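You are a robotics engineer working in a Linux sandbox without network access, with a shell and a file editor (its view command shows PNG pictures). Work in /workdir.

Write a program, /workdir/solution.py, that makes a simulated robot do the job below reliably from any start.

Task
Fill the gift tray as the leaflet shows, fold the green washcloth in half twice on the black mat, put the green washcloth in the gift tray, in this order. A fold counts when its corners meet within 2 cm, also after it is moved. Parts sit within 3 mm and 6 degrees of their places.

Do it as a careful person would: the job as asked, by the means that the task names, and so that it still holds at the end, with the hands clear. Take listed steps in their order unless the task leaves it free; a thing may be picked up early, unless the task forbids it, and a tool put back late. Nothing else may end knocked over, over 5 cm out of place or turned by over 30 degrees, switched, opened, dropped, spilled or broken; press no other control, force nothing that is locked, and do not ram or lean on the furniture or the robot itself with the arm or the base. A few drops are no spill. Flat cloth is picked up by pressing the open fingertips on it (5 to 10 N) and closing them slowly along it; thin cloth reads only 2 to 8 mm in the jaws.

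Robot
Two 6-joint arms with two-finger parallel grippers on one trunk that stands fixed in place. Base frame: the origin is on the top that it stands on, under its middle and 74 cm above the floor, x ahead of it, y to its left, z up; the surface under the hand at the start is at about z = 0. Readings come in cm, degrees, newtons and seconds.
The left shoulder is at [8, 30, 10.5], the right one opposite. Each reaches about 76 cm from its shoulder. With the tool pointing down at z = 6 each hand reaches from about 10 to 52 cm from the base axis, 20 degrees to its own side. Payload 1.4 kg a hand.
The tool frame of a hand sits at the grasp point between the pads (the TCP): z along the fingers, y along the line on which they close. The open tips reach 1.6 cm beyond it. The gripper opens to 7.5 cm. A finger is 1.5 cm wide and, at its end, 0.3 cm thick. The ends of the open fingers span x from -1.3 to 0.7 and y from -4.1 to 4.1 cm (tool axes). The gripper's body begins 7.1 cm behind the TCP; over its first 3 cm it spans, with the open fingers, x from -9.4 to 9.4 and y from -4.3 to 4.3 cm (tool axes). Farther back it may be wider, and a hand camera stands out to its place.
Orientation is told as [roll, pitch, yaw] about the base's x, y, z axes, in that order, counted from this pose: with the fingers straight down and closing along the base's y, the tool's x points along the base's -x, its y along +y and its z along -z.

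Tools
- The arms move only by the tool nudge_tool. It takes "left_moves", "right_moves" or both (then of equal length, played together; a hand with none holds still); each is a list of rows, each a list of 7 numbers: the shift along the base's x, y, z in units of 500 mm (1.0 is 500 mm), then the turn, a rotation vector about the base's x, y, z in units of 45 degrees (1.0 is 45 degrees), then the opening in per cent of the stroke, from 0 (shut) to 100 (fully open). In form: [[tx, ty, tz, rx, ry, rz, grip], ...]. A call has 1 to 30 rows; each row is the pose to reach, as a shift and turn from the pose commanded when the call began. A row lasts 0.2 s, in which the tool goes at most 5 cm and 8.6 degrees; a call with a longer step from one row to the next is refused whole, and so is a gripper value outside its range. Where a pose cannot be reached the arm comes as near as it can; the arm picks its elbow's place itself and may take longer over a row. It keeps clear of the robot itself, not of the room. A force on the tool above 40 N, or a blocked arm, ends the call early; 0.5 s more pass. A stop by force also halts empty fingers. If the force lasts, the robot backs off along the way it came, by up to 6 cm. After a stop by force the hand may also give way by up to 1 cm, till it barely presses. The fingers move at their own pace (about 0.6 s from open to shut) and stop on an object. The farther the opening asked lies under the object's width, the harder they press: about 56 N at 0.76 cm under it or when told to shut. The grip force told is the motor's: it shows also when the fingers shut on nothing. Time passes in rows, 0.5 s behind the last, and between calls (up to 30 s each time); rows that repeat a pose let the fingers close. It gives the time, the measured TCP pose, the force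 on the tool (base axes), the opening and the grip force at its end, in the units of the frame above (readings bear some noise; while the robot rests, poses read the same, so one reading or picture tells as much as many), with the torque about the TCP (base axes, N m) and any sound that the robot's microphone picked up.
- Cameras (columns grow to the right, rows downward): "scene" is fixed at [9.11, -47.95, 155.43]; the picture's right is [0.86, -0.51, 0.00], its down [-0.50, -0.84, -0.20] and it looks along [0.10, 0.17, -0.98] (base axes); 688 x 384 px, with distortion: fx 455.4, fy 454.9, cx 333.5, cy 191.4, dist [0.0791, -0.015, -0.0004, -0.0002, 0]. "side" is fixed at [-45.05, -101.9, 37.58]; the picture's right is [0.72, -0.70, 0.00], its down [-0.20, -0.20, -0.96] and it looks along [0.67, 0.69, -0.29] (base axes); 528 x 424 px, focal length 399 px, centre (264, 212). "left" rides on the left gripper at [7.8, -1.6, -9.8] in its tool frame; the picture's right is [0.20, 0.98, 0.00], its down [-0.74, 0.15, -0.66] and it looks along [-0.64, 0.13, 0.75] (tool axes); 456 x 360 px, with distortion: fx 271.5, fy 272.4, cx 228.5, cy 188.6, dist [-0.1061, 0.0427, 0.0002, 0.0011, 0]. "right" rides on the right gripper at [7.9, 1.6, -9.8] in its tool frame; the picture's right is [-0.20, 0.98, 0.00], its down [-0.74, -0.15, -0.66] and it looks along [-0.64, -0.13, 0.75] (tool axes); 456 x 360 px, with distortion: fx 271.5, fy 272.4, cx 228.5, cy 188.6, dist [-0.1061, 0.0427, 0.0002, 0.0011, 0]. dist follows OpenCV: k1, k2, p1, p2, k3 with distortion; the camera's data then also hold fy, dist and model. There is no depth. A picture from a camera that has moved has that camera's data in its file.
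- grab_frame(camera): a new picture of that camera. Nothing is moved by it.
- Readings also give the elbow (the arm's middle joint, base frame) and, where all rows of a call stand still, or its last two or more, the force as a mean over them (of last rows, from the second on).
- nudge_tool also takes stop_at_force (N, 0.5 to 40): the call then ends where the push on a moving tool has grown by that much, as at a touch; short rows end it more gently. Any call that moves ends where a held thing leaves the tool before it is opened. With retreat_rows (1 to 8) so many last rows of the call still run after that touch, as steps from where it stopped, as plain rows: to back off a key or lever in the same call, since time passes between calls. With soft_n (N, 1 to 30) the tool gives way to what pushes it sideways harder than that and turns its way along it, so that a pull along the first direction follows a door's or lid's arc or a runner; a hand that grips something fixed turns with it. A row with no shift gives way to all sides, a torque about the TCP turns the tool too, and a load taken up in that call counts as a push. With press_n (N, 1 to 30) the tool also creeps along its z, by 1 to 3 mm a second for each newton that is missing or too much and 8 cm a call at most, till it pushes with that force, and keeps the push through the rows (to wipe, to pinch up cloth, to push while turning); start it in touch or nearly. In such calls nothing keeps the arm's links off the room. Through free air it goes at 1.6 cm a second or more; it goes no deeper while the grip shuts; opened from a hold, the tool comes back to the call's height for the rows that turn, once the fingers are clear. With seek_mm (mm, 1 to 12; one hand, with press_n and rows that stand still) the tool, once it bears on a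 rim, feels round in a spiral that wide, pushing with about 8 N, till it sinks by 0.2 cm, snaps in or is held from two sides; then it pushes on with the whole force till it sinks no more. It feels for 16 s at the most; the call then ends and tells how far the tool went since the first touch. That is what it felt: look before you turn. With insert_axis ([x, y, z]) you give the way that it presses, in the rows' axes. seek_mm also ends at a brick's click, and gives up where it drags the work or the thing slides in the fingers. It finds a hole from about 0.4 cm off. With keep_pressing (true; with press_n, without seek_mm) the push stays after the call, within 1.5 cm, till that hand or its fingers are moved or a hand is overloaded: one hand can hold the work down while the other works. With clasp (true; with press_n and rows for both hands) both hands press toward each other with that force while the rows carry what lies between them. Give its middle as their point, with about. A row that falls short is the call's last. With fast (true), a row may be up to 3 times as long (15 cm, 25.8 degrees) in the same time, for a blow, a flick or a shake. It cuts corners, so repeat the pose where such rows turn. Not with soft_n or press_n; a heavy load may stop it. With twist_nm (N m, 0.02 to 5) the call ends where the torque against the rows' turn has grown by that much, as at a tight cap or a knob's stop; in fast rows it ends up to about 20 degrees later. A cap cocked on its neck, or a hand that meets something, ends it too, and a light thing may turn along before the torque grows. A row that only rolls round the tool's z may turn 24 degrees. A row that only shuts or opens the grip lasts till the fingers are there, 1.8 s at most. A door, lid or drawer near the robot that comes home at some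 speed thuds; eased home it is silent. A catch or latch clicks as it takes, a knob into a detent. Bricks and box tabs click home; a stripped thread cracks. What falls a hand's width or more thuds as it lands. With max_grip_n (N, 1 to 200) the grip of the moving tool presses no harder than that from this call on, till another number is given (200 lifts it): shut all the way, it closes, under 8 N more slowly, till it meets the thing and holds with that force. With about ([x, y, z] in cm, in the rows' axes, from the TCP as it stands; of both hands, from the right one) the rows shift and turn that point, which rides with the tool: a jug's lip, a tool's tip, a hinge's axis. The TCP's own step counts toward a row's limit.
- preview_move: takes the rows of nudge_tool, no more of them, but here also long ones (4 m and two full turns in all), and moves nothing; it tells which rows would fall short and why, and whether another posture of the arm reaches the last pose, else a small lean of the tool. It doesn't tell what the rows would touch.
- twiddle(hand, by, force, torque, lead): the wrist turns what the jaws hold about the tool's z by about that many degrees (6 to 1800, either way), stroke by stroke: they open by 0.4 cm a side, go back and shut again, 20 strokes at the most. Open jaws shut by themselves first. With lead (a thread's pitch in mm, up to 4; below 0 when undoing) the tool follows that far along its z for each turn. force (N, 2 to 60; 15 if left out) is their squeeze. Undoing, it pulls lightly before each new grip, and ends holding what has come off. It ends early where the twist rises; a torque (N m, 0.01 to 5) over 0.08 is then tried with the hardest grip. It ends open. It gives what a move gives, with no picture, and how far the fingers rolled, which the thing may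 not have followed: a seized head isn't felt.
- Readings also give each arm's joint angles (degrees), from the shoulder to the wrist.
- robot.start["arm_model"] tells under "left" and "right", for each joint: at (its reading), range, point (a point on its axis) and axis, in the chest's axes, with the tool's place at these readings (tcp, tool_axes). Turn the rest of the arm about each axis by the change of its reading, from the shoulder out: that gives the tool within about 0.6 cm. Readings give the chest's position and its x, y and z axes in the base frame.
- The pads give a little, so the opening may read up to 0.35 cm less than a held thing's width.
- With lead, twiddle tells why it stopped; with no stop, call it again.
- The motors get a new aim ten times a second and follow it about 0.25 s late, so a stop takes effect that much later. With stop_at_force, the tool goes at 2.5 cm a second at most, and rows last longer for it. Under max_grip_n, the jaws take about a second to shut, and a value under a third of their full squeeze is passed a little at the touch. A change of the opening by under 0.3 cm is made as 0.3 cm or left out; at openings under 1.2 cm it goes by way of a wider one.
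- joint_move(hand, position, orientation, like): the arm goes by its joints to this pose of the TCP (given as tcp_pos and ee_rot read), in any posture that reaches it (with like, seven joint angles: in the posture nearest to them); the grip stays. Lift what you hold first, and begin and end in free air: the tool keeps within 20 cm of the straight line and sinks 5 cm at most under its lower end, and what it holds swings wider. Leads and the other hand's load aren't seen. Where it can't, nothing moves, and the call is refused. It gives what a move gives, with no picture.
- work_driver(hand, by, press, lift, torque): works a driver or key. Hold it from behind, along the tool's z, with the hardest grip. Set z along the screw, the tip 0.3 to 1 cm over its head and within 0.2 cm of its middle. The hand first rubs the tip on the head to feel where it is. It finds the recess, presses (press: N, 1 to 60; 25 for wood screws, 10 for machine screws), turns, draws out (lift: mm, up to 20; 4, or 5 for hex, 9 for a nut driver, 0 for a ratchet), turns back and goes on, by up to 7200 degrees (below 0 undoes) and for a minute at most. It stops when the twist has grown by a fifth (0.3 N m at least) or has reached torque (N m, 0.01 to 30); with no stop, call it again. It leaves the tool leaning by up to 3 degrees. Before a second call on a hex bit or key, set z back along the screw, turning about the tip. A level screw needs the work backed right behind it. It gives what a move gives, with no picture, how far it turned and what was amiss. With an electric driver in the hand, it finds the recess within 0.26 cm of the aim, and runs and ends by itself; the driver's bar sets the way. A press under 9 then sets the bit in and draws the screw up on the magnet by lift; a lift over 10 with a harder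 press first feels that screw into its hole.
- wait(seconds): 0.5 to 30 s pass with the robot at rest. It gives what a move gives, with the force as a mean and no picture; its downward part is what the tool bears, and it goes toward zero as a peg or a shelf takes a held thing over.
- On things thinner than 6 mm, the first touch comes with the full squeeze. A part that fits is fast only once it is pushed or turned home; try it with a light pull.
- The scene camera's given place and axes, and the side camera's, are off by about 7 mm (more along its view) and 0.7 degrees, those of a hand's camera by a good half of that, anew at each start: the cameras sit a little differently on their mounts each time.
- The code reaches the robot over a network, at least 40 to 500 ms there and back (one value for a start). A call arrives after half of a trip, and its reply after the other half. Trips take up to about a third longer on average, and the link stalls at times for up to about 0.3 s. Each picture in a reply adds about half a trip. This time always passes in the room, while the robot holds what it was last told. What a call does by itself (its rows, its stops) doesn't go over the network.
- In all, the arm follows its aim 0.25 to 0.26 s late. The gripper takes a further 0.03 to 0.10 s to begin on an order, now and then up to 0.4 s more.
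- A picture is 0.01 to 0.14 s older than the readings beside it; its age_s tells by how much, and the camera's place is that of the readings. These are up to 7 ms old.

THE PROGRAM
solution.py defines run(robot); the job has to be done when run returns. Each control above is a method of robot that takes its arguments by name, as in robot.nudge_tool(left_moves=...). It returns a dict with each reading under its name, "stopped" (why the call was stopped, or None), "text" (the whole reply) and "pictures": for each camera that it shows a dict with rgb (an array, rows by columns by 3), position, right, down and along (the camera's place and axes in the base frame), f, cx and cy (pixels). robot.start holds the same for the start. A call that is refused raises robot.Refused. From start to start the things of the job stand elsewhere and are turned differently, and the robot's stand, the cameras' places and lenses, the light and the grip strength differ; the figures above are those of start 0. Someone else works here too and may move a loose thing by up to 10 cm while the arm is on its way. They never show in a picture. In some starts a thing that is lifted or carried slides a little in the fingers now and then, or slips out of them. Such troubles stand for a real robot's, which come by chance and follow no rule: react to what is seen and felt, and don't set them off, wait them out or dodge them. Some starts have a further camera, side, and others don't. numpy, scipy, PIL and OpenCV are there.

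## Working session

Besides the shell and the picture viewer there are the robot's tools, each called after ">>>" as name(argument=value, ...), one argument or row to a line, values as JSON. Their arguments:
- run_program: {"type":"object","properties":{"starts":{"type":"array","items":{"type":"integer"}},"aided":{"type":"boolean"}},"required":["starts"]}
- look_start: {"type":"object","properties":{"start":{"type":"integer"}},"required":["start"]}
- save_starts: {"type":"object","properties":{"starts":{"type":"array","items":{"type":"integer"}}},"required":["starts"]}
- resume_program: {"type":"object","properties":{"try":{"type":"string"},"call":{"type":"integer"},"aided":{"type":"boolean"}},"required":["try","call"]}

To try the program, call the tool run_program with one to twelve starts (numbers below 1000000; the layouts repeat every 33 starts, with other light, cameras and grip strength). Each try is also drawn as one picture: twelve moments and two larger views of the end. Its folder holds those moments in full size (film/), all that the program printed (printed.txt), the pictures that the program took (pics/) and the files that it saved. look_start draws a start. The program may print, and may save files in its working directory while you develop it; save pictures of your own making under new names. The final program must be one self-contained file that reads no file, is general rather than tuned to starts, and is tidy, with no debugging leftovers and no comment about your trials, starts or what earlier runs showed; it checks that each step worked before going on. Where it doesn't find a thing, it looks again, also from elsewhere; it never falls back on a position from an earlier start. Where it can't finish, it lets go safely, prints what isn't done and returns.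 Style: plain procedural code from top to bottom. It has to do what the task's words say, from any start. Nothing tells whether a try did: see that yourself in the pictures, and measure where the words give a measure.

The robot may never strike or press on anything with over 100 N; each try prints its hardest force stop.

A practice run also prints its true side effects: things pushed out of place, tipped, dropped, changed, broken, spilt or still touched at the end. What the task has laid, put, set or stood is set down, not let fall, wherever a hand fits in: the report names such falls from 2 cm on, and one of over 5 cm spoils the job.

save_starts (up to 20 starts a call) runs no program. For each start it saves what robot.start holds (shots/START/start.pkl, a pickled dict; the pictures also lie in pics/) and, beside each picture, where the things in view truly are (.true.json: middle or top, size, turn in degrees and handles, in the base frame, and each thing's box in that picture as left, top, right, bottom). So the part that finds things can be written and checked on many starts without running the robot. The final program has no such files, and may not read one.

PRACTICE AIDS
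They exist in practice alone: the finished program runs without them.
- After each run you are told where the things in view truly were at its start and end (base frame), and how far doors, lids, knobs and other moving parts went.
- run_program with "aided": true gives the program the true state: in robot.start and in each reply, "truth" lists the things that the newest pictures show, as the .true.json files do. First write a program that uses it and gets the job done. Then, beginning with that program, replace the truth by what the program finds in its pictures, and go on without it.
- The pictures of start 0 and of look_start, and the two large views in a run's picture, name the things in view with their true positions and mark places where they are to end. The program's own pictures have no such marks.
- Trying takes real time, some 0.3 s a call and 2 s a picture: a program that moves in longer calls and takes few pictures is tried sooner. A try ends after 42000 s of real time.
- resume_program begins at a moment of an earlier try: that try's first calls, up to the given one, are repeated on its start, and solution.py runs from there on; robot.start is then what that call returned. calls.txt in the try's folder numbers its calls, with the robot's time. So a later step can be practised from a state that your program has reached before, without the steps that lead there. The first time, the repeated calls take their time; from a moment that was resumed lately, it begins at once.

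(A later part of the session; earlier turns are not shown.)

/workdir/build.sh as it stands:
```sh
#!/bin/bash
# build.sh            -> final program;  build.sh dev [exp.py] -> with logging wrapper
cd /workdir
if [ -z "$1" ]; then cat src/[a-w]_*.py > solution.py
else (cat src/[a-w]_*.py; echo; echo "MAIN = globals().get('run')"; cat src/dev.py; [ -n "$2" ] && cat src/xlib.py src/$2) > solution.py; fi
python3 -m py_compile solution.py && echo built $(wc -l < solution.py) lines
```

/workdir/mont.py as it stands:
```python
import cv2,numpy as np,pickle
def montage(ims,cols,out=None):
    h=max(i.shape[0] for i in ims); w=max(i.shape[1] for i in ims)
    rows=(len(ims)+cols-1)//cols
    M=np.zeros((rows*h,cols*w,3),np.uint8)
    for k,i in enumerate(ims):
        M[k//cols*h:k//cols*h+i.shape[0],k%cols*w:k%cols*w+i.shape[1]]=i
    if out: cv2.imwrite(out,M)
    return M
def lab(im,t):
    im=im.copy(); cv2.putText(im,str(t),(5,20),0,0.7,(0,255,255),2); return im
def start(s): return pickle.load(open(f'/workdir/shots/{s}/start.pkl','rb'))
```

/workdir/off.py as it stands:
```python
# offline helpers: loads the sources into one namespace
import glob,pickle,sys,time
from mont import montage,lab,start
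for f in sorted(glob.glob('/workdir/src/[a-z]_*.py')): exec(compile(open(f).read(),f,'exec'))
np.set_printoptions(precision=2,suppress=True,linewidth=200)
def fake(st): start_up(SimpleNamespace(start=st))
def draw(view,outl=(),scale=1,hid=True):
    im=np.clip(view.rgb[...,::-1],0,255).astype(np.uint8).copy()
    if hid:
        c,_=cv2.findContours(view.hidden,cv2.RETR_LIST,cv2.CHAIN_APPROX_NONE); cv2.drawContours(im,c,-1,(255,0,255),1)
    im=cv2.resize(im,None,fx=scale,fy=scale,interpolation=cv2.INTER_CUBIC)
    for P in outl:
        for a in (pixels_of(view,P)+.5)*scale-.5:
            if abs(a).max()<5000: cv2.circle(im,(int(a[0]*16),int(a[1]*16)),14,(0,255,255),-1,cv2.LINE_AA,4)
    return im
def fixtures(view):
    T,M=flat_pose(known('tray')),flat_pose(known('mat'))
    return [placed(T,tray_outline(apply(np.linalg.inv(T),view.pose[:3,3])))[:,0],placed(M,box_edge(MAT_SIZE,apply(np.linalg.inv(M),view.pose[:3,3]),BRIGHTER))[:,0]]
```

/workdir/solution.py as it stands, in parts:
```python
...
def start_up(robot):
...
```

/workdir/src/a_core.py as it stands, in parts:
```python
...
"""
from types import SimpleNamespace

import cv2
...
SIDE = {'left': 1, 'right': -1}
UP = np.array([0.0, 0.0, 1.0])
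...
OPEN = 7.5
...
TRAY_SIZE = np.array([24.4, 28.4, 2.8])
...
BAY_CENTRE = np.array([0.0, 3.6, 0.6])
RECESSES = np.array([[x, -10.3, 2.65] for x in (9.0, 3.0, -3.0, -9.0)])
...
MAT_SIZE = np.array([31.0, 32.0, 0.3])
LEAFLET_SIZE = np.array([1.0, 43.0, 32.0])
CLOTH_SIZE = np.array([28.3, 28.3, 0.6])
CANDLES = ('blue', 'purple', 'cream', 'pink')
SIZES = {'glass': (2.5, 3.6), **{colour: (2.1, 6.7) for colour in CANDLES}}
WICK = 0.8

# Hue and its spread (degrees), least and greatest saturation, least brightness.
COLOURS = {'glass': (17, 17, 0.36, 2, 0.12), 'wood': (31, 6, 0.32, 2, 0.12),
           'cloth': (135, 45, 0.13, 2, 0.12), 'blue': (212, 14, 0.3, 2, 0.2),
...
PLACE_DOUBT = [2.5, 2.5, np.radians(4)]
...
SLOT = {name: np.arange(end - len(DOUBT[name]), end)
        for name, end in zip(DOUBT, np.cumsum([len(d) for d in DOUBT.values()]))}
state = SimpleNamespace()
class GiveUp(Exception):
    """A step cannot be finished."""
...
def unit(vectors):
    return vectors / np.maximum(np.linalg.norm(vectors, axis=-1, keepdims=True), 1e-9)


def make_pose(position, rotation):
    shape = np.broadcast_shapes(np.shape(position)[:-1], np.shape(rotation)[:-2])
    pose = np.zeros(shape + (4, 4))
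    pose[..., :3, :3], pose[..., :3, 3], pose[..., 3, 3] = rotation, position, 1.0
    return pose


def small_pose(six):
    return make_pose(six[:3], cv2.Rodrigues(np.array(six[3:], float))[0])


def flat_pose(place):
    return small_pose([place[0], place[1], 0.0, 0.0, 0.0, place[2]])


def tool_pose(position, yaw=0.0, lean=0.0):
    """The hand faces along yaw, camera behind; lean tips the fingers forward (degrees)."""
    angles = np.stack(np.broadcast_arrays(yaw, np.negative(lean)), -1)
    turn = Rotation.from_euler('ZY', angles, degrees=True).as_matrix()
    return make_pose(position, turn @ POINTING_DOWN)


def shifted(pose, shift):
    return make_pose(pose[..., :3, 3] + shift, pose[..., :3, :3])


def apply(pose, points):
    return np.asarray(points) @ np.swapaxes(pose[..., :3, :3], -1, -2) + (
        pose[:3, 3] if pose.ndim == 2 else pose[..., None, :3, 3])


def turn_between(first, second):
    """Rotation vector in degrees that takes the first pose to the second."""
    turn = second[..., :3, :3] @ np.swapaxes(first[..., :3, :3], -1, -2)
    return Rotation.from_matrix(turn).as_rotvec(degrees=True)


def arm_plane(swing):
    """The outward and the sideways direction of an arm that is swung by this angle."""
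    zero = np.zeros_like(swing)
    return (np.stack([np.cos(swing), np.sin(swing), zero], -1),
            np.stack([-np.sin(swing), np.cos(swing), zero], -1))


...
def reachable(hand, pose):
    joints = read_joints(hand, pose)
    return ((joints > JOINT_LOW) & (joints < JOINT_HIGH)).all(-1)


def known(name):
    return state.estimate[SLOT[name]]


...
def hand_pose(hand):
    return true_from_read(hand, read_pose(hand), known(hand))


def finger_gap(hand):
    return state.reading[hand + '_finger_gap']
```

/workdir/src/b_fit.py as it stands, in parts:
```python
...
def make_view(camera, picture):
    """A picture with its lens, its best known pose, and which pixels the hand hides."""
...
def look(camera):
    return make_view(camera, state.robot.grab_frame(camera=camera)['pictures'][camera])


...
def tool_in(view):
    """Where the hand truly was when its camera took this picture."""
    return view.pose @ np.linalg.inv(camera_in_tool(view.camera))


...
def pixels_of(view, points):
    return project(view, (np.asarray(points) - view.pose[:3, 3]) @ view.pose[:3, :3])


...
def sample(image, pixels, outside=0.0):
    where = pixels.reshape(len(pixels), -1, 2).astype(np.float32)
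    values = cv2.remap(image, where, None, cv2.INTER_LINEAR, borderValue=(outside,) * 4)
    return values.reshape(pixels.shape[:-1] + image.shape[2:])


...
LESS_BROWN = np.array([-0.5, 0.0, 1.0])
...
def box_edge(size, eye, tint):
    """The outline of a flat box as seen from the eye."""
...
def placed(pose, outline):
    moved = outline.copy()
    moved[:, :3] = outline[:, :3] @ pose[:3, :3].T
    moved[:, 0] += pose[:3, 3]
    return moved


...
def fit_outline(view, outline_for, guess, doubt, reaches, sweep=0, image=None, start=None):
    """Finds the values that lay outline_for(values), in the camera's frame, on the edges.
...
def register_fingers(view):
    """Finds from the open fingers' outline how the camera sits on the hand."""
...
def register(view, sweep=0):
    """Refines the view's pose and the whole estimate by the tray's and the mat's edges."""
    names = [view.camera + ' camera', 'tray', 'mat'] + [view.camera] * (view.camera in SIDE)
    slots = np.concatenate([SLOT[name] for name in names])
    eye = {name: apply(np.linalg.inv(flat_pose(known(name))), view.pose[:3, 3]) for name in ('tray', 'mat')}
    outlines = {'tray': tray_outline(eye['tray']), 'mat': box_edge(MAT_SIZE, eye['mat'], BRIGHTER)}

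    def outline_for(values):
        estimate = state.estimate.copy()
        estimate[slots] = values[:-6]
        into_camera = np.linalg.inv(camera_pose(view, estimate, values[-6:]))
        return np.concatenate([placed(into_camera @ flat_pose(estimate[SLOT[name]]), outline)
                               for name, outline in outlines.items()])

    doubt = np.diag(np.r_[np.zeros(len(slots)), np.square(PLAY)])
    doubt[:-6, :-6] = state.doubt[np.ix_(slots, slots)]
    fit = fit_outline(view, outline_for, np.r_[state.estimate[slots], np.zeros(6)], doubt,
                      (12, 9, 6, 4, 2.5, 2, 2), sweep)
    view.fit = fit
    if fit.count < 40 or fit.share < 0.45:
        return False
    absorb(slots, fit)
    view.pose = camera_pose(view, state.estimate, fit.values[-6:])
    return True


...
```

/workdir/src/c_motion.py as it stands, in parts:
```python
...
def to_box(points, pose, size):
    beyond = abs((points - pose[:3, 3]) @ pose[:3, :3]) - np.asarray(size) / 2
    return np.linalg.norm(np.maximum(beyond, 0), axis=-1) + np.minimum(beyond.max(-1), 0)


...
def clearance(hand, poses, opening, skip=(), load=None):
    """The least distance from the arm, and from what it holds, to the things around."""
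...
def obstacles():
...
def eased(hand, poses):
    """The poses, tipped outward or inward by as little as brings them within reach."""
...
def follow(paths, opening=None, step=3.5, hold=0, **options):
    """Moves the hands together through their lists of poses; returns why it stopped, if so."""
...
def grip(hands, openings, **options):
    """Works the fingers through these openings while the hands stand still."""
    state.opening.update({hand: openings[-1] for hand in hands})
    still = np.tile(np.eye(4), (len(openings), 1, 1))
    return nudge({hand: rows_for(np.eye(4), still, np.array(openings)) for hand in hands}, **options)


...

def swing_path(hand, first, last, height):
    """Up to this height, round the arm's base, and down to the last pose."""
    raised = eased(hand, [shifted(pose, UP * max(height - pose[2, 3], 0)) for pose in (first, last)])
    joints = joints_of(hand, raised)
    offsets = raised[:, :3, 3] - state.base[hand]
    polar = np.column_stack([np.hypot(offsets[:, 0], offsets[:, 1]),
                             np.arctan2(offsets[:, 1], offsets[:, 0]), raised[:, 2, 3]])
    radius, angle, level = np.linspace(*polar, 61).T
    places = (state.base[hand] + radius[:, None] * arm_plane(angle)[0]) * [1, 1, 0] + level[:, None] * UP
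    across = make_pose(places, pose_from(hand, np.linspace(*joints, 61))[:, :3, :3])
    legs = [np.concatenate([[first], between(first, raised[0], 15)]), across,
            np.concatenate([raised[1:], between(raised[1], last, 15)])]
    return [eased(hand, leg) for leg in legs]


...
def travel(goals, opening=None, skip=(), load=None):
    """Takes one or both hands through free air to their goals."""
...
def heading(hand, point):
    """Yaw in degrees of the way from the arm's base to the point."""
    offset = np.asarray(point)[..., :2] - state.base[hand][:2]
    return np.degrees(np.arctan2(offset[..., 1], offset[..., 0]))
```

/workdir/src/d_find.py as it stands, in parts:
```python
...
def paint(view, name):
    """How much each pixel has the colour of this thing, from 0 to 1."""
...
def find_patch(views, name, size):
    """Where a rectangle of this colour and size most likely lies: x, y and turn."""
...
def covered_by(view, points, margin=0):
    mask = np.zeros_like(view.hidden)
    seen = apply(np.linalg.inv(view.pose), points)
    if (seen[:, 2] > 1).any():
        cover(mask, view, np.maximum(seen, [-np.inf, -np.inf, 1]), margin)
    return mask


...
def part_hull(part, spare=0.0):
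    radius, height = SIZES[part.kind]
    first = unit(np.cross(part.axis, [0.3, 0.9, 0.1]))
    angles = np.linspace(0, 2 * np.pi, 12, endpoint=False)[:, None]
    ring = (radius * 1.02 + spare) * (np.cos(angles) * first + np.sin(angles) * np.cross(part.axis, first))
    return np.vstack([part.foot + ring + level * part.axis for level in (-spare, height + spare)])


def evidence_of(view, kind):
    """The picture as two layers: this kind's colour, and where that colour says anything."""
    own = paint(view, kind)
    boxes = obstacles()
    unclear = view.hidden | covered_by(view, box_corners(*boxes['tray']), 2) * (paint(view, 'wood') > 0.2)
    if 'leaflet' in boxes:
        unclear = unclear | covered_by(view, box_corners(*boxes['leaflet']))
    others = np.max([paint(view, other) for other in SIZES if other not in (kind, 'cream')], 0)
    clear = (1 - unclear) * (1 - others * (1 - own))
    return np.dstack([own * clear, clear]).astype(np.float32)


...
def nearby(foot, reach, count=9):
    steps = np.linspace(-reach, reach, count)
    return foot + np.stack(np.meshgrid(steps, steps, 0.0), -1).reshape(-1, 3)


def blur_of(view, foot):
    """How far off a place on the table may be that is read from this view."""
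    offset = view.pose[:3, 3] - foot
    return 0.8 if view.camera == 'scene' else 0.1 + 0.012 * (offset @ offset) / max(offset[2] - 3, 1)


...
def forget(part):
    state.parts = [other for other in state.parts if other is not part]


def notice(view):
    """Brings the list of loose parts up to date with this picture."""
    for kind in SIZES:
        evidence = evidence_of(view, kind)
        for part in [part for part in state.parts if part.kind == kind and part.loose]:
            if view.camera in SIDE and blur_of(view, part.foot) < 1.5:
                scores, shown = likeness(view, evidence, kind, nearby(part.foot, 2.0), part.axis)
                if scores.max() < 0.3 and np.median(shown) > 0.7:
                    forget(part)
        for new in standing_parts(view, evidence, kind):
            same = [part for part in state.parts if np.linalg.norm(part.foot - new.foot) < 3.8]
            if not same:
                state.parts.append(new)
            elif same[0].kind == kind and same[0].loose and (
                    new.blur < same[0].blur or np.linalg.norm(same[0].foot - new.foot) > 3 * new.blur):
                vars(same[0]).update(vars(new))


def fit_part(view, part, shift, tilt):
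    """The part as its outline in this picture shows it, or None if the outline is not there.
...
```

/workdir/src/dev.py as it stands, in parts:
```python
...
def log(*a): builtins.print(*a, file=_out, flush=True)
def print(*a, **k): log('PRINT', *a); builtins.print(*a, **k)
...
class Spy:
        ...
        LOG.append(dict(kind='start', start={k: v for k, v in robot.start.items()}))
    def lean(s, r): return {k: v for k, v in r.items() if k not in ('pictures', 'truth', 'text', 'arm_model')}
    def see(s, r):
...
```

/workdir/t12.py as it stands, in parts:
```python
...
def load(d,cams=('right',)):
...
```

```bash
cd /workdir && python3 - <<'E'
import re
def sub(f,a,b):
    s=open(f).read(); assert a in s,(f,a); open(f,'w').write(s.replace(a,b))
sub('src/a_core.py','from types import SimpleNamespace\n','from itertools import permutations\nfrom types import SimpleNamespace\n')
sub('src/a_core.py','''LEAFLET_SIZE = np.array([1.0, 43.0, 32.0])
''','''LEAFLET_SIZE = np.array([32.0, 42.4, 1.0])
LEAFLET_SLOPE = np.radians(57)
DRAWING_CENTRE, DRAWING_SCALE = np.array([6.55, -10.1, 0.0]), 0.443
''')
sub('src/a_core.py','''WICK = 0.8
''','''WICK = 0.8
GRIP_HEIGHT = {'glass': 3.2, **{colour: 5.5 for colour in CANDLES}}
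SEAT_HEIGHT = {'glass': 1.4, **{colour: 1.9 for colour in CANDLES}}
''')
sub('src/b_fit.py','''    fit = fit_outline(view, outline_for, np.r_[state.estimate[slots], np.zeros(6)], doubt,
                      (12, 9, 6, 4, 2.5, 2, 2), sweep)''','''    fit = fit_outline(without(view, state.parts), outline_for, np.r_[state.estimate[slots], np.zeros(6)],
                      doubt, (12, 9, 6, 4, 2.5, 2, 2), sweep)''')
sub('src/d_find.py','''def evidence_of(view, kind):''','''def without(view, parts):
    """The view with these parts counted as hiding what lies behind them."""
    masks = [view.hidden] + [covered_by(view, part_hull(part, 0.1), 2) for part in parts]
    return SimpleNamespace(**{**vars(view), 'hidden': np.max(masks, 0)})


def evidence_of(view, kind):''')
sub('src/d_find.py',"return 0.8 if view.camera == 'scene' else 0.1 + 0.012","return 0.1 + 0.012")
sub('src/d_find.py',"if view.camera in SIDE and blur_of(view, part.foot) < 1.5:","if blur_of(view, part.foot) < 1.5:")
sub('src/c_motion.py','''def swing_path(''','''def settle(hand, pose, within):
    """Makes up for the joints' sag and friction till the hand is this near to the pose."""
    for _ in range(3):
        here = hand_pose(hand)
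        if np.linalg.norm(here[:3, 3] - pose[:3, 3]) < within and np.linalg.norm(turn_between(here, pose)) < 1:
            break
        follow({hand: [pose]})


def aim(view, pose):
    """The goal that brings the hand to a pose that was measured in its latest picture."""
    return hand_pose(view.camera) @ np.linalg.inv(tool_in(view)) @ pose


def swing_path(''')
E
cat > src/e_survey.py <<'E'
# ---------------------------------------------------------------- looking round

def on_tray(points):
    return apply(flat_pose(known('tray')), points)


def tray_yaw():
    return np.degrees(known('tray')[2])


def look_from(hand, pose, sweep=0):
    """Takes the open hand to this pose, or near it, and returns its picture."""
    travel({hand: eased(hand, [pose])[0]}, OPEN)
    view = look(hand)
    view.registered = register(view, sweep)
    return view


def find_tray_and_mat():
    views = [make_view(camera, picture) for camera, picture in state.reading['pictures'].items()]
    for view in views:
        if view.camera in SIDE:
            register_fingers(view)
    views = [view for view in views if view.camera == 'scene']
    for yaw in (45, -30, 0, None):
        places = find_patch(views, 'wood', TRAY_SIZE), find_patch(views, 'cloth', CLOTH_SIZE)
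        if all(place is not None for place in places):
            state.estimate[SLOT['tray']], state.estimate[SLOT['mat']] = places
            register(views[0], sweep=8)
            return
        if yaw is None:
            raise GiveUp('the tray or the washcloth is not to be seen')
        travel({hand: tool_pose(state.base[hand] + 22 * arm_plane(np.radians(yaw * side))[0] + 6 * UP,
                                yaw * side, 15) for hand, side in SIDE.items()})
        views = [look('scene')] + [look(hand) for hand in SIDE] + views[1:]


def read_leaflet(view):
    """Finds the leaflet by its drawing of the tray from above; returns the candles, far to near."""
    sheet = small_pose([0, 0, 0, 0, -LEAFLET_SLOPE, 0])
    ring = np.array([[x, y, 0] for x in (-1, 0, 1) for y in (-1, 0, 1) if x or y])
    marks = np.vstack([RECESSES * [1, 1, 0], ring * [10, 8, 0] + [0, 4, 0], ring * [14.2, 16.2, 0]])
    marks = apply(sheet, DRAWING_CENTRE + DRAWING_SCALE * marks)
    wood, *colours = (cv2.GaussianBlur(paint(view, name), (0, 0), 2) * (1 - view.hidden)
                      for name in ('wood',) + CANDLES)
    places = on_tray(nearby(np.array([35.0, 0, 0]), 25, 141))
    best_score, order = 0.0, None
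    for turn in known('tray')[2] + np.radians(np.arange(-9, 10, 3)):
        pixels = pixels_of(view, places[:, None] + apply(flat_pose([0, 0, turn]), marks))
        discs, brown = sample(np.dstack(colours), pixels[:, :4]), sample(wood, pixels[:, 4:])
        for ranks in permutations(range(4)):
            matches = discs[:, range(4), ranks]
            scores = brown[:, :8].mean(1) - brown[:, 8:].mean(1) + matches.mean(1)
            best = scores.argmax()
            if scores[best] > best_score:
                best_score, sure = scores[best], scores[best] > 1 and np.sort(matches[best])[1] > 0.3
                order, pose = [CANDLES[rank] for rank in ranks], flat_pose([*places[best, :2], turn])
    if order is None or not sure:
        return None
    state.leaflet = pose @ sheet @ make_pose(LEAFLET_SIZE * [0.5, 0, -0.5], np.eye(3))
    return order


def study_tray():
    """Calibrates the right hand over the tray and reads the leaflet behind it."""
    order, sweep = None, 45
    for count, (place, yaw, lean) in enumerate([([-4, -3, 13], 35, 5), ([-3, -7, 14], -5, 18), ([0, -3, 12], -45, 8),
                                                ([2, -7, 15], 5, 22), ([-6, -9, 13], -10, 15), ([3, -3, 13], -20, 25)]):
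        view = look_from('right', tool_pose(on_tray(place), tray_yaw() + yaw, lean), sweep)
        if view.registered:
            order, sweep = order or read_leaflet(view), 0
        if order and count >= 2:
            return order
    raise GiveUp('the leaflet cannot be read')


def vantage(spot, turn=0.0):
    """A pose from which the right hand's camera sees this spot on the table well."""
    yaw = heading('right', spot)
    distance = np.linalg.norm((spot - state.base['right'])[:2])
    place = state.base['right'] * [1, 1, 0] + np.clip(distance - 5, 19, 44) * arm_plane(np.radians(yaw))[0]
    return tool_pose(place + 13 * UP, yaw + turn, np.interp(distance, [15, 25, 45, 60], [-12, 0, 5, 20]))


def search_spots(wide):
    """Spots on rings round the right arm; at first only those in the band beside the tray."""
    into_tray = np.linalg.inv(flat_pose(known('tray')))
    for radius, way in ((34, -1), (17, 1), (52, -1)):
        angles = np.radians(np.arange(-130 + 12 * wide, 131, 24)[::way])
        spots = state.base['right'] * [1, 1, 0] + radius * arm_plane(angles)[0]
        sideways = apply(into_tray, spots)[:, 1]
        yield from spots[(sideways > -42) & (sideways < (15 if wide else -9))]


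def loose_parts(kind):
    return [part for part in state.parts if part.kind == kind and part.loose and part.blur < 1.0]


def search(kinds, near=None):
    """Looks round till parts of all these kinds have been seen from close by."""
    def found():
        return all(len(loose_parts(kind)) >= kinds.count(kind) for kind in kinds)

    spots = list(search_spots(False)) + list(search_spots(True))
    if near is not None:
        spots.sort(key=lambda spot: np.linalg.norm(spot - near))
    for spot in spots:
        if found():
            break
        poses = eased('right', [vantage(spot, turn) for turn in (0, 25, -25)])
        free = clearance('right', poses, OPEN) > 1.0
        if free.any():
            notice(look_from('right', poses[free.argmax()]))
    return found()


E
cat > src/f_parts.py <<'E'
# ---------------------------------------------------------------- glasses and candles

def moved(part, pose):
    return SimpleNamespace(**{**vars(part), 'foot': apply(pose, part.foot), 'axis': pose[:3, :3] @ part.axis})


def backed_off(poses, distance=4.5):
    return shifted(poses, -distance * poses[..., :3, 2])


def opening_for(part):
    return 2 * SIZES[part.kind][0] + 1.5


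def room_at(poses, part, skip=()):
    """The clearance of the hand on its way in to each of these poses; none if out of reach."""
    ways = np.array([backed_off(poses, distance) for distance in (0, 2, 4.5)])
    room = clearance('right', ways.reshape(-1, 4, 4), opening_for(part), (part, *skip)).reshape(3, -1)
    return np.where(reachable('right', ways).all(0), room.min(0), -np.inf)


def best_grasp(part, skip=()):
    """The most upright pose with room to grip the part, and its cost; infinite if there is none."""
    yaws, leans = (grid.ravel() for grid in np.meshgrid(np.arange(-100, 101, 10), np.arange(-12, 53, 4)))
    poses = tool_pose(part.foot + UP * GRIP_HEIGHT[part.kind], heading('right', part.foot) + yaws, leans)
    room = room_at(poses, part, skip + ('tray',) * in_bay(part))
    costs = np.where(room > 0.5, (leans / 12) ** 2 + (yaws / 50) ** 2 + 5 * np.maximum(1.6 - room, 0), np.inf)
    return poses[costs.argmin()], costs.min()


def in_bay(part):
    return bool(to_box(part.foot, *obstacles()['tray']) < 0.5)


def holds(part):
    return abs(finger_gap('right') - 2 * SIZES[part.kind][0]) < 0.7


def take(part):
    """Grips the part and lifts it off; returns it in the tool's frame, or None if it is not there."""
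    for _ in range(4):
        grasp, cost = best_grasp(part)
        if cost == np.inf:
            return None
        planned = part.foot
        travel({'right': backed_off(grasp)}, opening_for(part))
        view = look('right')
        register(view)
        notice(view)
        seen = fit_part(view, part, [1.5, 1.5, 0.5], 0.5) if any(part is other for other in state.parts) else None
        if seen is None:
            forget(part)
            return None
        part.foot = np.r_[seen.foot[:2], planned[2]]
        grasp = shifted(grasp, seen.foot - planned)
        if np.linalg.norm(seen.foot - planned) < 1.8 and room_at(grasp[None], part, ('tray',) * in_bay(part)) > 0.2:
            break
    else:
        return None
    goal = aim(view, grasp)
    follow({'right': [backed_off(goal, 3.6), backed_off(goal, 3.6), goal]}, step=1.2)
    settle('right', goal, 0.25)
    held = moved(seen, np.linalg.inv(grasp @ np.linalg.inv(goal) @ hand_pose('right')))
    held.foot[1], held.axis = 0.0, unit(held.axis * [1, 0, 1])
    grip(['right'], [0.0] * 3, max_grip_n=30)
    forget(part)
    if not holds(part):
        let_go_of(part)
        return None
    return held


def let_go_of(part):
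    grip(['right'], [opening_for(part)] * 2)
    follow({'right': eased('right', [backed_off(hand_pose('right'))])}, step=1.5)


def holding_poses(held, foot, yaws):
    """Poses of the hand, facing these ways, in which the held part is upright on this spot."""
    facing = tool_pose(np.zeros(3), yaws)[..., :3, :3]
    across = np.cross(held.axis, [0, 0, -1])
    upright = Rotation.from_rotvec(unit(across) * np.arccos(np.clip(-held.axis[2], -1, 1))).as_matrix()
    return make_pose(foot - facing @ upright @ held.foot, facing @ upright)


def load_of(held):
    return np.column_stack([part_hull(held), np.zeros(24)])


def see_held(held):
    """Measures the held part and the tray in one picture; returns the view and the part anew."""
    view = look('right')
    seen = fit_part(view, moved(held, tool_in(view)), 0.5, 5)
    if seen is not None:
        held = moved(seen, np.linalg.inv(tool_in(view)))
    view = without(view, [moved(held, tool_in(view))])
    register(view)
    return view, held


def bring(held, spot, hover, yaw):
    """Brings the held part upright over this spot of the tray; returns it as last seen."""
    travel({'right': holding_poses(held, on_tray(spot) + UP * (hover + 1.2), yaw)}, load=load_of(held))
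    for count in range(5):
        if not holds(held):
            return None
        view, held = see_held(held)
        over, part = on_tray(spot) + UP * hover, moved(held, tool_in(view))
        miss = part.foot - over
        log('bring', held.kind, 'miss', miss, 'axis', part.axis * 57.3, 'held', held.foot, held.axis * 57.3, 'share %.2f' % getattr(held, 'share', 0), 'reg %.2f %d' % (view.fit.share, view.fit.count))
        if count and np.linalg.norm(miss[:2]) < 0.1 and np.linalg.norm(part.axis[:2]) < 0.03:
            break
        follow({'right': [aim(view, holding_poses(held, over, yaw))]}, step=1.2)
    return held, miss[2] + hover


def lower(depth, **options):
    """Lowers the held part by this depth at most; returns how much of the way is left."""
    before = hand_pose('right')[2, 3]
    grip(['right'], [0.0] * int(5 + 3.2 * depth), press_n=5, insert_axis=[0, 0, -1], **options)
    return depth - (before - hand_pose('right')[2, 3])


def set_down(held, spot, rim, yaw):
    """Stands the held part on this spot of the tray, through a rim that is so much higher."""
    brought = bring(held, spot, rim + 0.7, yaw)
    if brought is None:
        return None
    held, depth = brought
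    left = lower(depth)
    log('lowered', held.kind, 'depth %.2f left %.2f' % (depth, left))
    if left > 0.45:
        left = lower(left, seek_mm=4)
        log('sought', 'left %.2f' % left)
    let_go_of(held)
    state.doubt[SLOT['tray'], SLOT['tray']] += np.square([0.2, 0.2, 0.01])
    part = SimpleNamespace(**{**vars(held), 'foot': on_tray(spot), 'axis': UP, 'blur': 0.0})
    state.parts.append(part)
    view = look('right')
    register(view)
    part.foot = on_tray(spot)
    seen = fit_part(view, part, 0.5, 5)
    log('placed', held.kind, seen and (seen.foot - part.foot, seen.axis * 57.3, seen.share))
    return part


def park(held):
    """Stands the held part in the tray's bay, where there is most room for the hand."""
    spots = np.array([BAY_CENTRE + [x, y, 0] for x in (-6, 0, 6) for y in (-3, 4)])
    costs = []
    for spot in spots:
        yaws = heading('right', on_tray(spot)) + np.arange(-40, 41, 10)
        room = np.minimum(room_at(holding_poses(held, on_tray(spot), yaws), held, ('tray',)),
                          min([np.linalg.norm(part.foot - on_tray(spot)) - 5.5 for part in state.parts] + [2]))
        costs += [(np.linalg.norm(spot - BAY_CENTRE) / 20 + abs(yaw - yaws[4]) / 200 - free, tuple(spot), yaw)
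                  for yaw, free in zip(yaws, room)]
    cost, spot, yaw = min(costs)
    return set_down(held, np.array(spot), 0.0, yaw)


def next_to_move(kind):
    """The part of this kind that is easiest to take, or else one that is in its way."""
    parts = loose_parts(kind)
    costs = [best_grasp(part)[1] - 100 * in_bay(part) for part in parts]
    if min(costs) < np.inf:
        return parts[np.argmin(costs)]
    others = sorted((part for part in state.parts if part.loose), key=lambda part: best_grasp(part)[1])
    for count in range(1, len(others)):
        for group in combinations(others, count):
            if best_grasp(group[0])[1] < np.inf and any(best_grasp(part, group)[1] < np.inf for part in parts):
                return group[0]
    raise GiveUp(f'there is no room to take the {kind}')


def seat(kind, recess):
    """Puts a part of this kind into the recess, or into the glass that stands there."""
    spot = RECESSES[recess] * [1, 1, 0] + UP * SEAT_HEIGHT[kind]
    rim = TRAY_SIZE[2] if kind == 'glass' else SEAT_HEIGHT['glass'] + SIZES['glass'][1]
    near = None
    for _ in range(10):
        if not search([kind], near):
            break
        part = next_to_move(kind)
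        near, held = part.foot, take(part)
        log('took', part.kind, part.foot, held and (held.foot, held.axis * 57.3))
        if held is None:
            continue
        yaws = tray_yaw() + np.array([0, 10, -10, 20, -20])
        room = room_at(holding_poses(held, on_tray(spot), yaws), held, ('tray',))
        if held.kind != kind or held.axis[2] > -np.cos(np.radians(18)) or room.max() < 0.1:
            park(held)
            continue
        placed_part = set_down(held, spot, rim - spot[2], yaws[np.minimum(room, 0.4).argmax()])
        if placed_part is not None:
            placed_part.loose = False
            state.seated[recess] = placed_part
            return
    raise GiveUp(f'the {kind} is not in its place')


def fill_tray():
    order = study_tray()
    search(['glass'] * len(RECESSES) + order)
    for kinds in (['glass'] * len(RECESSES), order):
        for recess, kind in enumerate(kinds):
            seat(kind, recess)


E
sed -i 's/from itertools import permutations/from itertools import combinations, permutations/' src/a_core.py
cat > t14.py <<'E'
from t12 import *
for d in sorted(glob.glob('runs/006_start*')):
    s=int(d.split('start')[1]); V=load(d); dy=30*(s%33 in(13,19,24)); o=[]
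    for n,v in V.items():
        t=time.time(); r=read_leaflet(v)
        if r: L=np.linalg.inv(flat_pose(known('tray')))@state.leaflet; o.append((n,''.join(x[:2] for x in r),*(L[:2,3]+[28.8,-32]).round(1).tolist(),round(float(np.degrees(-L[0,1])))))
    print(s,o,'%.1f'%(time.time()-t))
E
python3 t14.py
```

```text
0 [(12, 'blpucrpi', 56.1, -24.3, -3), (25, 'blpucrpi', 56.5, -24.9, 0), (28, 'blpucrpi', 57.5, -25.1, -6), (55, 'blpucrpi', 57.9, -25.5, -6), (58, 'blpucrpi', 57.2, -25.3, -3), (68, 'blpucrpi', 58.9, -25.6, -9)] 0.7
1 [(3, 'blpucrpi', 57.6, -25.7, -3), (6, 'blpucrpi', 57.9, -26.0, -3), (21, 'blpucrpi', 56.1, -25.1, 3), (34, 'blpucrpi', 56.5, -25.8, 3), (67, 'blpucrpi', 57.9, -24.1, 0)] 0.8
13 [(21, 'blpucrpi', 56.5, -23.0, 3), (24, 'blpucrpi', 55.0, -22.5, 6), (27, 'blpucrpi', 55.1, -22.6, 3), (30, 'blpucrpi', 58.9, -23.4, -9), (36, 'blpucrpi', 56.1, -21.6, 0), (39, 'blpucrpi', 56.5, -22.4, 0), (42, 'blpucrpi', 56.5, -22.7, 0), (45, 'blpucrpi', 56.5, -22.7, 0), (66, 'blpucrpi', 57.2, -23.0, -6)] 0.7
2 [(12, 'blpucrpi', 58.2, -25.8, -6), (27, 'blpucrpi', 57.2, -24.5, 0), (33, 'blpucrpi', 58.2, -25.8, -6), (39, 'blpucrpi', 58.3, -26.8, -3), (63, 'blpucrpi', 57.2, -25.0, -3), (66, 'blpucrpi', 56.5, -24.1, 0)] 0.7
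3 [(3, 'blpucrpi', 57.2, -23.7, 3), (6, 'blpucrpi', 56.1, -25.7, 6), (12, 'blpucrpi', 57.6, -24.9, 0), (27, 'blpucrpi', 57.2, -25.3, -3), (30, 'blpucrpi', 57.6, -25.3, -3), (33, 'blpucrpi', 56.8, -25.5, 3), (60, 'blpucrpi', 56.5, -24.9, 0), (63, 'blpucrpi', 55.3, -24.1, 9), (66, 'blpucrpi', 56.9, -24.9, 0)] 0.7
4 [(3, 'blpucrpi', 57.6, -25.0, -3), (6, 'blpucrpi', 57.6, -25.0, -3), (9, 'blpucrpi', 57.6, -24.5, 0), (12, 'blpucrpi', 58.3, -26.0, -3), (51, 'blpucrpi', 57.6, -25.3, -3), (57, 'blpucrpi', 55.8, -25.1, 3)] 0.7
```

```bash
cd /workdir && python3 - <<'E'
def sub(f,a,b):
    s=open(f).read(); assert a in s,(f,a); open(f,'w').write(s.replace(a,b))
sub('src/e_survey.py','np.arange(-9, 10, 3)','np.arange(-10, 11, 5)')
sub('src/e_survey.py','order, pose = [CANDLES[rank] for rank in ranks], flat_pose([*places[best, :2], turn])','order, place = [CANDLES[rank] for rank in ranks], np.r_[places[best, :2], turn]')
sub('src/e_survey.py','''    state.leaflet = pose @ sheet @''','''    drawing = sheet @ make_pose(DRAWING_CENTRE, np.eye(3))
    outline = placed(drawing, box_edge(TRAY_SIZE * [DRAWING_SCALE, DRAWING_SCALE, 0], UP, LESS_BROWN))
    fit = fit_outline(view, lambda values: placed(np.linalg.inv(view.pose) @ flat_pose(values), outline),
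                      place, np.diag(np.square(PLACE_DOUBT)), (8, 5, 3, 2))
    state.leaflet = flat_pose(fit.values) @ sheet @''')
E
python3 t14.py | cut -c1-330
cat > t15.py <<'E'
from off import *
L=pickle.load(open('layouts.pkl','rb'))
def setup(s):
    fake(start(s)); dy=30*(s%33 in(13,19,24)); state.estimate[SLOT['tray']]=[28.8,-32+dy,0]; state.estimate[SLOT['mat']]=[29.8,1.5+dy,0]
    state.leaflet=flat_pose([47.6,-25+dy,0])@small_pose([0,0,0,0,-LEAFLET_SLOPE,0])@make_pose(LEAFLET_SIZE*[.5,0,-.5],np.eye(3))
    state.parts=[SimpleNamespace(kind=k,foot=np.array([x,y,0.]),axis=UP,loose=True,blur=0) for k,x,y in L[s]]
if __name__=='__main__':
  for s in range(33):
    setup(s); o=[]; t=time.time()
    try:
      for kinds in (['glass']*4,list(CANDLES)):
        for r,kind in enumerate(kinds):
          for _ in range(6):
            p=next_to_move(kind); g,c=best_grasp(p); room=room_at(g[None],p,('tray',)*in_bay(p))[0]; forget(p); held=moved(p,np.linalg.inv(g)); lean=np.degrees(np.arccos(-held.axis[2]))
            spot=RECESSES[r]*[1,1,0]+UP*SEAT_HEIGHT[kind]; rm=room_at(holding_poses(held,on_tray(spot),np.array([0,10,-10,20,-20])),held,('tray',))
            tag=f"{p.kind[:2]}{lean:.0f}"+(f"!{room:.1f}" if room<1.2 else '')
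            if p.kind!=kind or lean>18 or rm.max()<.1:
                def set_down(held,spot,rim,yaw):
                    state.parts.append(SimpleNamespace(**{**vars(p),'foot':on_tray(spot)})); return room_at(holding_poses(held,on_tray(spot),np.array([yaw])),state.parts[-1],('tray',))[0]
                o.append(tag+('B' if p.kind!=kind else 'P' if lean>18 else 'R')+'(%.1f)'%park(held)); continue
            o.append(tag+('' if rm[0]>.4 else '[%.1f/%.1f]'%(rm[0],rm.max()))); p.foot=on_tray(spot); p.loose=False; state.parts.append(p); break
    except GiveUp as e: o.append(str(e))
    print(s,*o,'%.0fs'%(time.time()-t))
E
python3 t15.py
```

```text
0 [(12, 'blpucrpi', 56.1, -23.7, -1), (25, 'blpucrpi', 56.7, -25.1, -1), (28, 'blpucrpi', 56.6, -24.8, -2), (55, 'blpucrpi', 56.9, -24.6, -2), (58, 'blpucrpi', 56.8, -25.1, -1), (68, 'blpucrpi', 57.2, -24.5, -2)] 0.5
1 [(3, 'blpucrpi', 57.4, -25.6, -3), (6, 'blpucrpi', 57.4, -25.7, 0), (21, 'blpucrpi', 57.0, -25.4, 0), (34, 'blpucrpi', 57.6, -26.1, -1), (67, 'blpucrpi', 57.6, -24.1, 1)] 0.5
13 [(21, 'blpucrpi', 57.2, -23.2, -2), (24, 'blpucrpi', 56.7, -23.1, -1), (27, 'blpucrpi', 56.7, -22.9, -1), (30, 'blpucrpi', 56.3, -22.4, 0), (36, 'blpucrpi', 55.1, -21.3, 4), (39, 'blpucrpi', 56.3, -22.4, 1), (42, 'blpucrpi', 57.1, -22.9, -2), (45, 'blpucrpi', 56.8, -23.0, -1), (66, 'blpucrpi', 55.2, -22.0, 2)] 0.4
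2 [(12, 'blpucrpi', 57.2, -24.8, 0), (27, 'blpucrpi', 57.1, -24.6, 0), (33, 'blpucrpi', 56.9, -25.1, -1), (39, 'blpucrpi', 57.8, -26.5, -1), (63, 'blpucrpi', 56.9, -24.4, 0), (66, 'blpucrpi', 56.4, -23.7, 2)] 0.3
3 [(3, 'blpucrpi', 57.4, -23.9, 2), (6, 'blpucrpi', 57.4, -26.0, 0), (12, 'blpucrpi', 57.3, -24.7, 0), (27, 'blpucrpi', 56.7, -25.0, 0), (30, 'blpucrpi', 57.3, -25.0, 0), (33, 'blpucrpi', 57.9, -25.9, -1), (60, 'blpucrpi', 56.6, -24.8, 0), (63, 'blpucrpi', 57.2, -24.5, 1), (66, 'blpucrpi', 56.7, -24.9, 0)] 0.5
4 [(3, 'blpucrpi', 56.8, -24.6, 0), (6, 'blpucrpi', 57.0, -24.6, 0), (9, 'blpucrpi', 57.4, -24.5, 1), (12, 'blpucrpi', 57.9, -25.8, -1), (51, 'blpucrpi', 57.1, -25.1, 0), (57, 'blpucrpi', 56.8, -25.3, -1)] 0.5Traceback (most recent call last):
  File "/workdir/t15.py", line 20, in <module>
    o.append(tag+('B' if p.kind!=kind else 'P' if lean>18 else 'R')+'(%.1f)'%park(held)); continue
                                                                             ~~~~^^^^^^
  File "/workdir/src/f_parts.py", line 158, in park
    return set_down(held, np.array(spot), 0.0, yaw)
  File "/workdir/src/f_parts.py", line 126, in set_down
    brought = bring(held, spot, rim + 0.7, yaw)
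  File "/workdir/src/f_parts.py", line 103, in bring
    travel({'right': holding_poses(held, on_tray(spot) + UP * (hover + 1.2), yaw)}, load=load_of(held))
    ~~~~~~^^^^^^^^^^^^^^^^^^^^^^^^^^^^^^^^^^^^^^^^^^^^^^^^^^^^^^^^^^^^^^^^^^^^^^^^^^^^^^^^^^^^^^^^^^^^^
  File "/workdir/src/c_motion.py", line 190, in travel
    return follow({hand: path + path[-1:] * (length - len(path)) for hand, path in paths.items()})
  File "/workdir/src/c_motion.py", line 101, in follow
    if nudge(rows, **options):
       ~~~~~^^^^^^^^^^^^^^^^^
  File "/workdir/src/c_motion.py", line 113, in nudge
    state.reading = state.robot.nudge_tool(**moves, **options)
                    ^^^^^^^^^^^^^^^^^^^^^^
AttributeError: 'types.SimpleNamespace' object has no attribute 'nudge_tool'
```

```bash
cd /workdir && sed -i 's/                def set_down(held,spot,rim,yaw):/                def _sd(held,spot,rim,yaw):/; s/^                o.append(tag+(.B/                park.__globals__["set_down"]=_sd; o.append(tag+('"'"'B/' t15.py && python3 t15.py
```

```text
0 gl0 gl0 gl24P(2.7) gl0 gl32P(2.3) gl0 bl4 pu4 cr0 pi12 7s
1 gl0 gl8 gl8 gl28P(2.9) gl0 bl8 pu4 cr16 pi0 5s
2 gl0 gl0 glnan gl12 bl0 pu20P(4.4) pu0 cr0 pi0 5s
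3 gl4 gl8 gl16 gl32P(2.4) gl0 bl0 pu0 cr0 pi12 5s
4 glnan gl8 gl4 gl24P(2.8) gl0 bl12 pu0 cr0 pi0 7s
5 gl0 glnan gl0 gl8 bl16 pu8 cr0 pi20P(4.1) pi0 7s
6 gl0 gl0 gl8 gl36P(3.9) gl0 bl0 pu12 cr8 pi0 7s
7 gl0 gl8 gl8 gl8 bl12 pu20P(4.4) pu0 cr0 pi0 7s
8 gl0 gl4 gl8 gl32P(2.3) gl0 bl8 pu0 cr0 pi0 6s
9 gl0 gl0 gl8 gl8 bl0 pu20P(4.4) pu0 cr4 pi0 7s
10 gl0 gl0 glnan gl8 bl8 pu44P(3.4) pu0 cr0 pi12 6s
11 gl0 gl4 gl8 gl28P(3.0) gl0 bl0 pu0 cr4 pi8 6s
12 gl4 gl4 gl8 gl24P(2.8) gl0 bl0 pu48!0.8P(3.2) pu0 cr0 pi0 7s
13 glnan gl4 gl4 gl12!0.7 blnan pu0 cr0 pi4 7s
14 gl0 gl0 gl8 gl8 bl4 pu12 cr28P(2.8) cr0 pi0 6s
15 gl0 gl0 gl8 gl12 bl4[-inf/0.9] pu16 cr0 pi0 6s
16 gl0 gl0 gl36P(3.9) gl0 gl40P(3.6) gl0 bl4[-inf/0.9] pu4 cr8 pi8 8s
17 gl0 gl4 gl4 gl16 bl4 pu0 cr0 pi20P(4.1) pi0 7s
18 gl0 gl0 gl12 gl32P(2.3) gl0 bl0 pu8 cr0 pi12 7s
19 gl0 gl0 gl0 gl4 bl0 pu0 cr8 pi0 5s
20 gl0 gl0 gl0 gl16 bl24P(3.6) bl0 pu12 cr0 pi0 6s
21 gl0 gl0 gl0 gl0 bl28P(2.8) bl0 pu20P(4.5) pu0 cr4 pi0 7s
22 gl0 gl12 gl12 gl8 bl12 pu0 cr0 pi0 6s
23 gl0 gl0 gl4 gl20P(3.8) gl0 bl4 pu0 cr0 pi12 7s
24 gl0 gl0 gl8 gl20P(4.3) gl0 bl0 pu4 cr0 pi0 6s
25 gl0 gl0 gl4 gl36P(3.8) gl0 bl0 pu4 cr0 pi24P(3.6) pi0 7s
26 gl0 gl0 gl4 gl8 bl24P(3.7) blnan pu4 cr0 pinan 6s
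27 gl0 gl0 gl4 gl12 bl8 pu0 cr0 pi4 7s
28 gl0 gl0 gl4 gl16!0.6 bl0 pu20P(4.5) pu0 cr0 pi16 7s
29 gl0 gl4 gl8 gl52!0.6P(3.9) gl0 bl0 pu32P(2.9) pu0 crnan pi4 6s
30 gl0 gl8 gl8 gl16 bl4 pu4 cr12 pi0 7s
31 gl0 glnan gl4 gl24P(2.7) gl0 bl12 pu20P(4.4) pu0 crnan pi0 9s
32 gl0 gl8 gl8 gl32!0.6P(2.3) gl0 bl0 pu16 cr0 pi0 8s/workdir/t15.py:14: RuntimeWarning: invalid value encountered in arccos
  p=next_to_move(kind); g,c=best_grasp(p); room=room_at(g[None],p,('tray',)*in_bay(p))[0]; forget(p); held=moved(p,np.linalg.inv(g)); lean=np.degrees(np.arccos(-held.axis[2]))
```

```bash
cd /workdir && python3 - <<'E'
def sub(f,a,b):
    s=open(f).read(); assert a in s,(f,a); open(f,'w').write(s.replace(a,b))
sub('src/f_parts.py','np.arange(-12, 53, 4)','np.arange(-11, 54, 4)')
sub('src/f_parts.py','(leans / 12) ** 2','((leans - 5) / 12) ** 2')
sub('src/f_parts.py','np.radians(18)','np.radians(19)')
sub('build.sh','cat src/[a-w]_*.py > solution.py',"cat src/[a-w]_*.py | grep -v '^ *log(' | grep -v 'view.fit = fit' > solution.py")
sub('src/dev.py','''    def lean(s, r)''','''    def lean(s, r)''')
E
cat > src/w_run.py <<'E'
# ---------------------------------------------------------------- the job

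def run(robot):
    start_up(robot)
    try:
        find_tray_and_mat()
        fill_tray()
    except GiveUp as reason:
        print('not done:', reason)
E
./build.sh dev
```

```text
built 1284 lines
```

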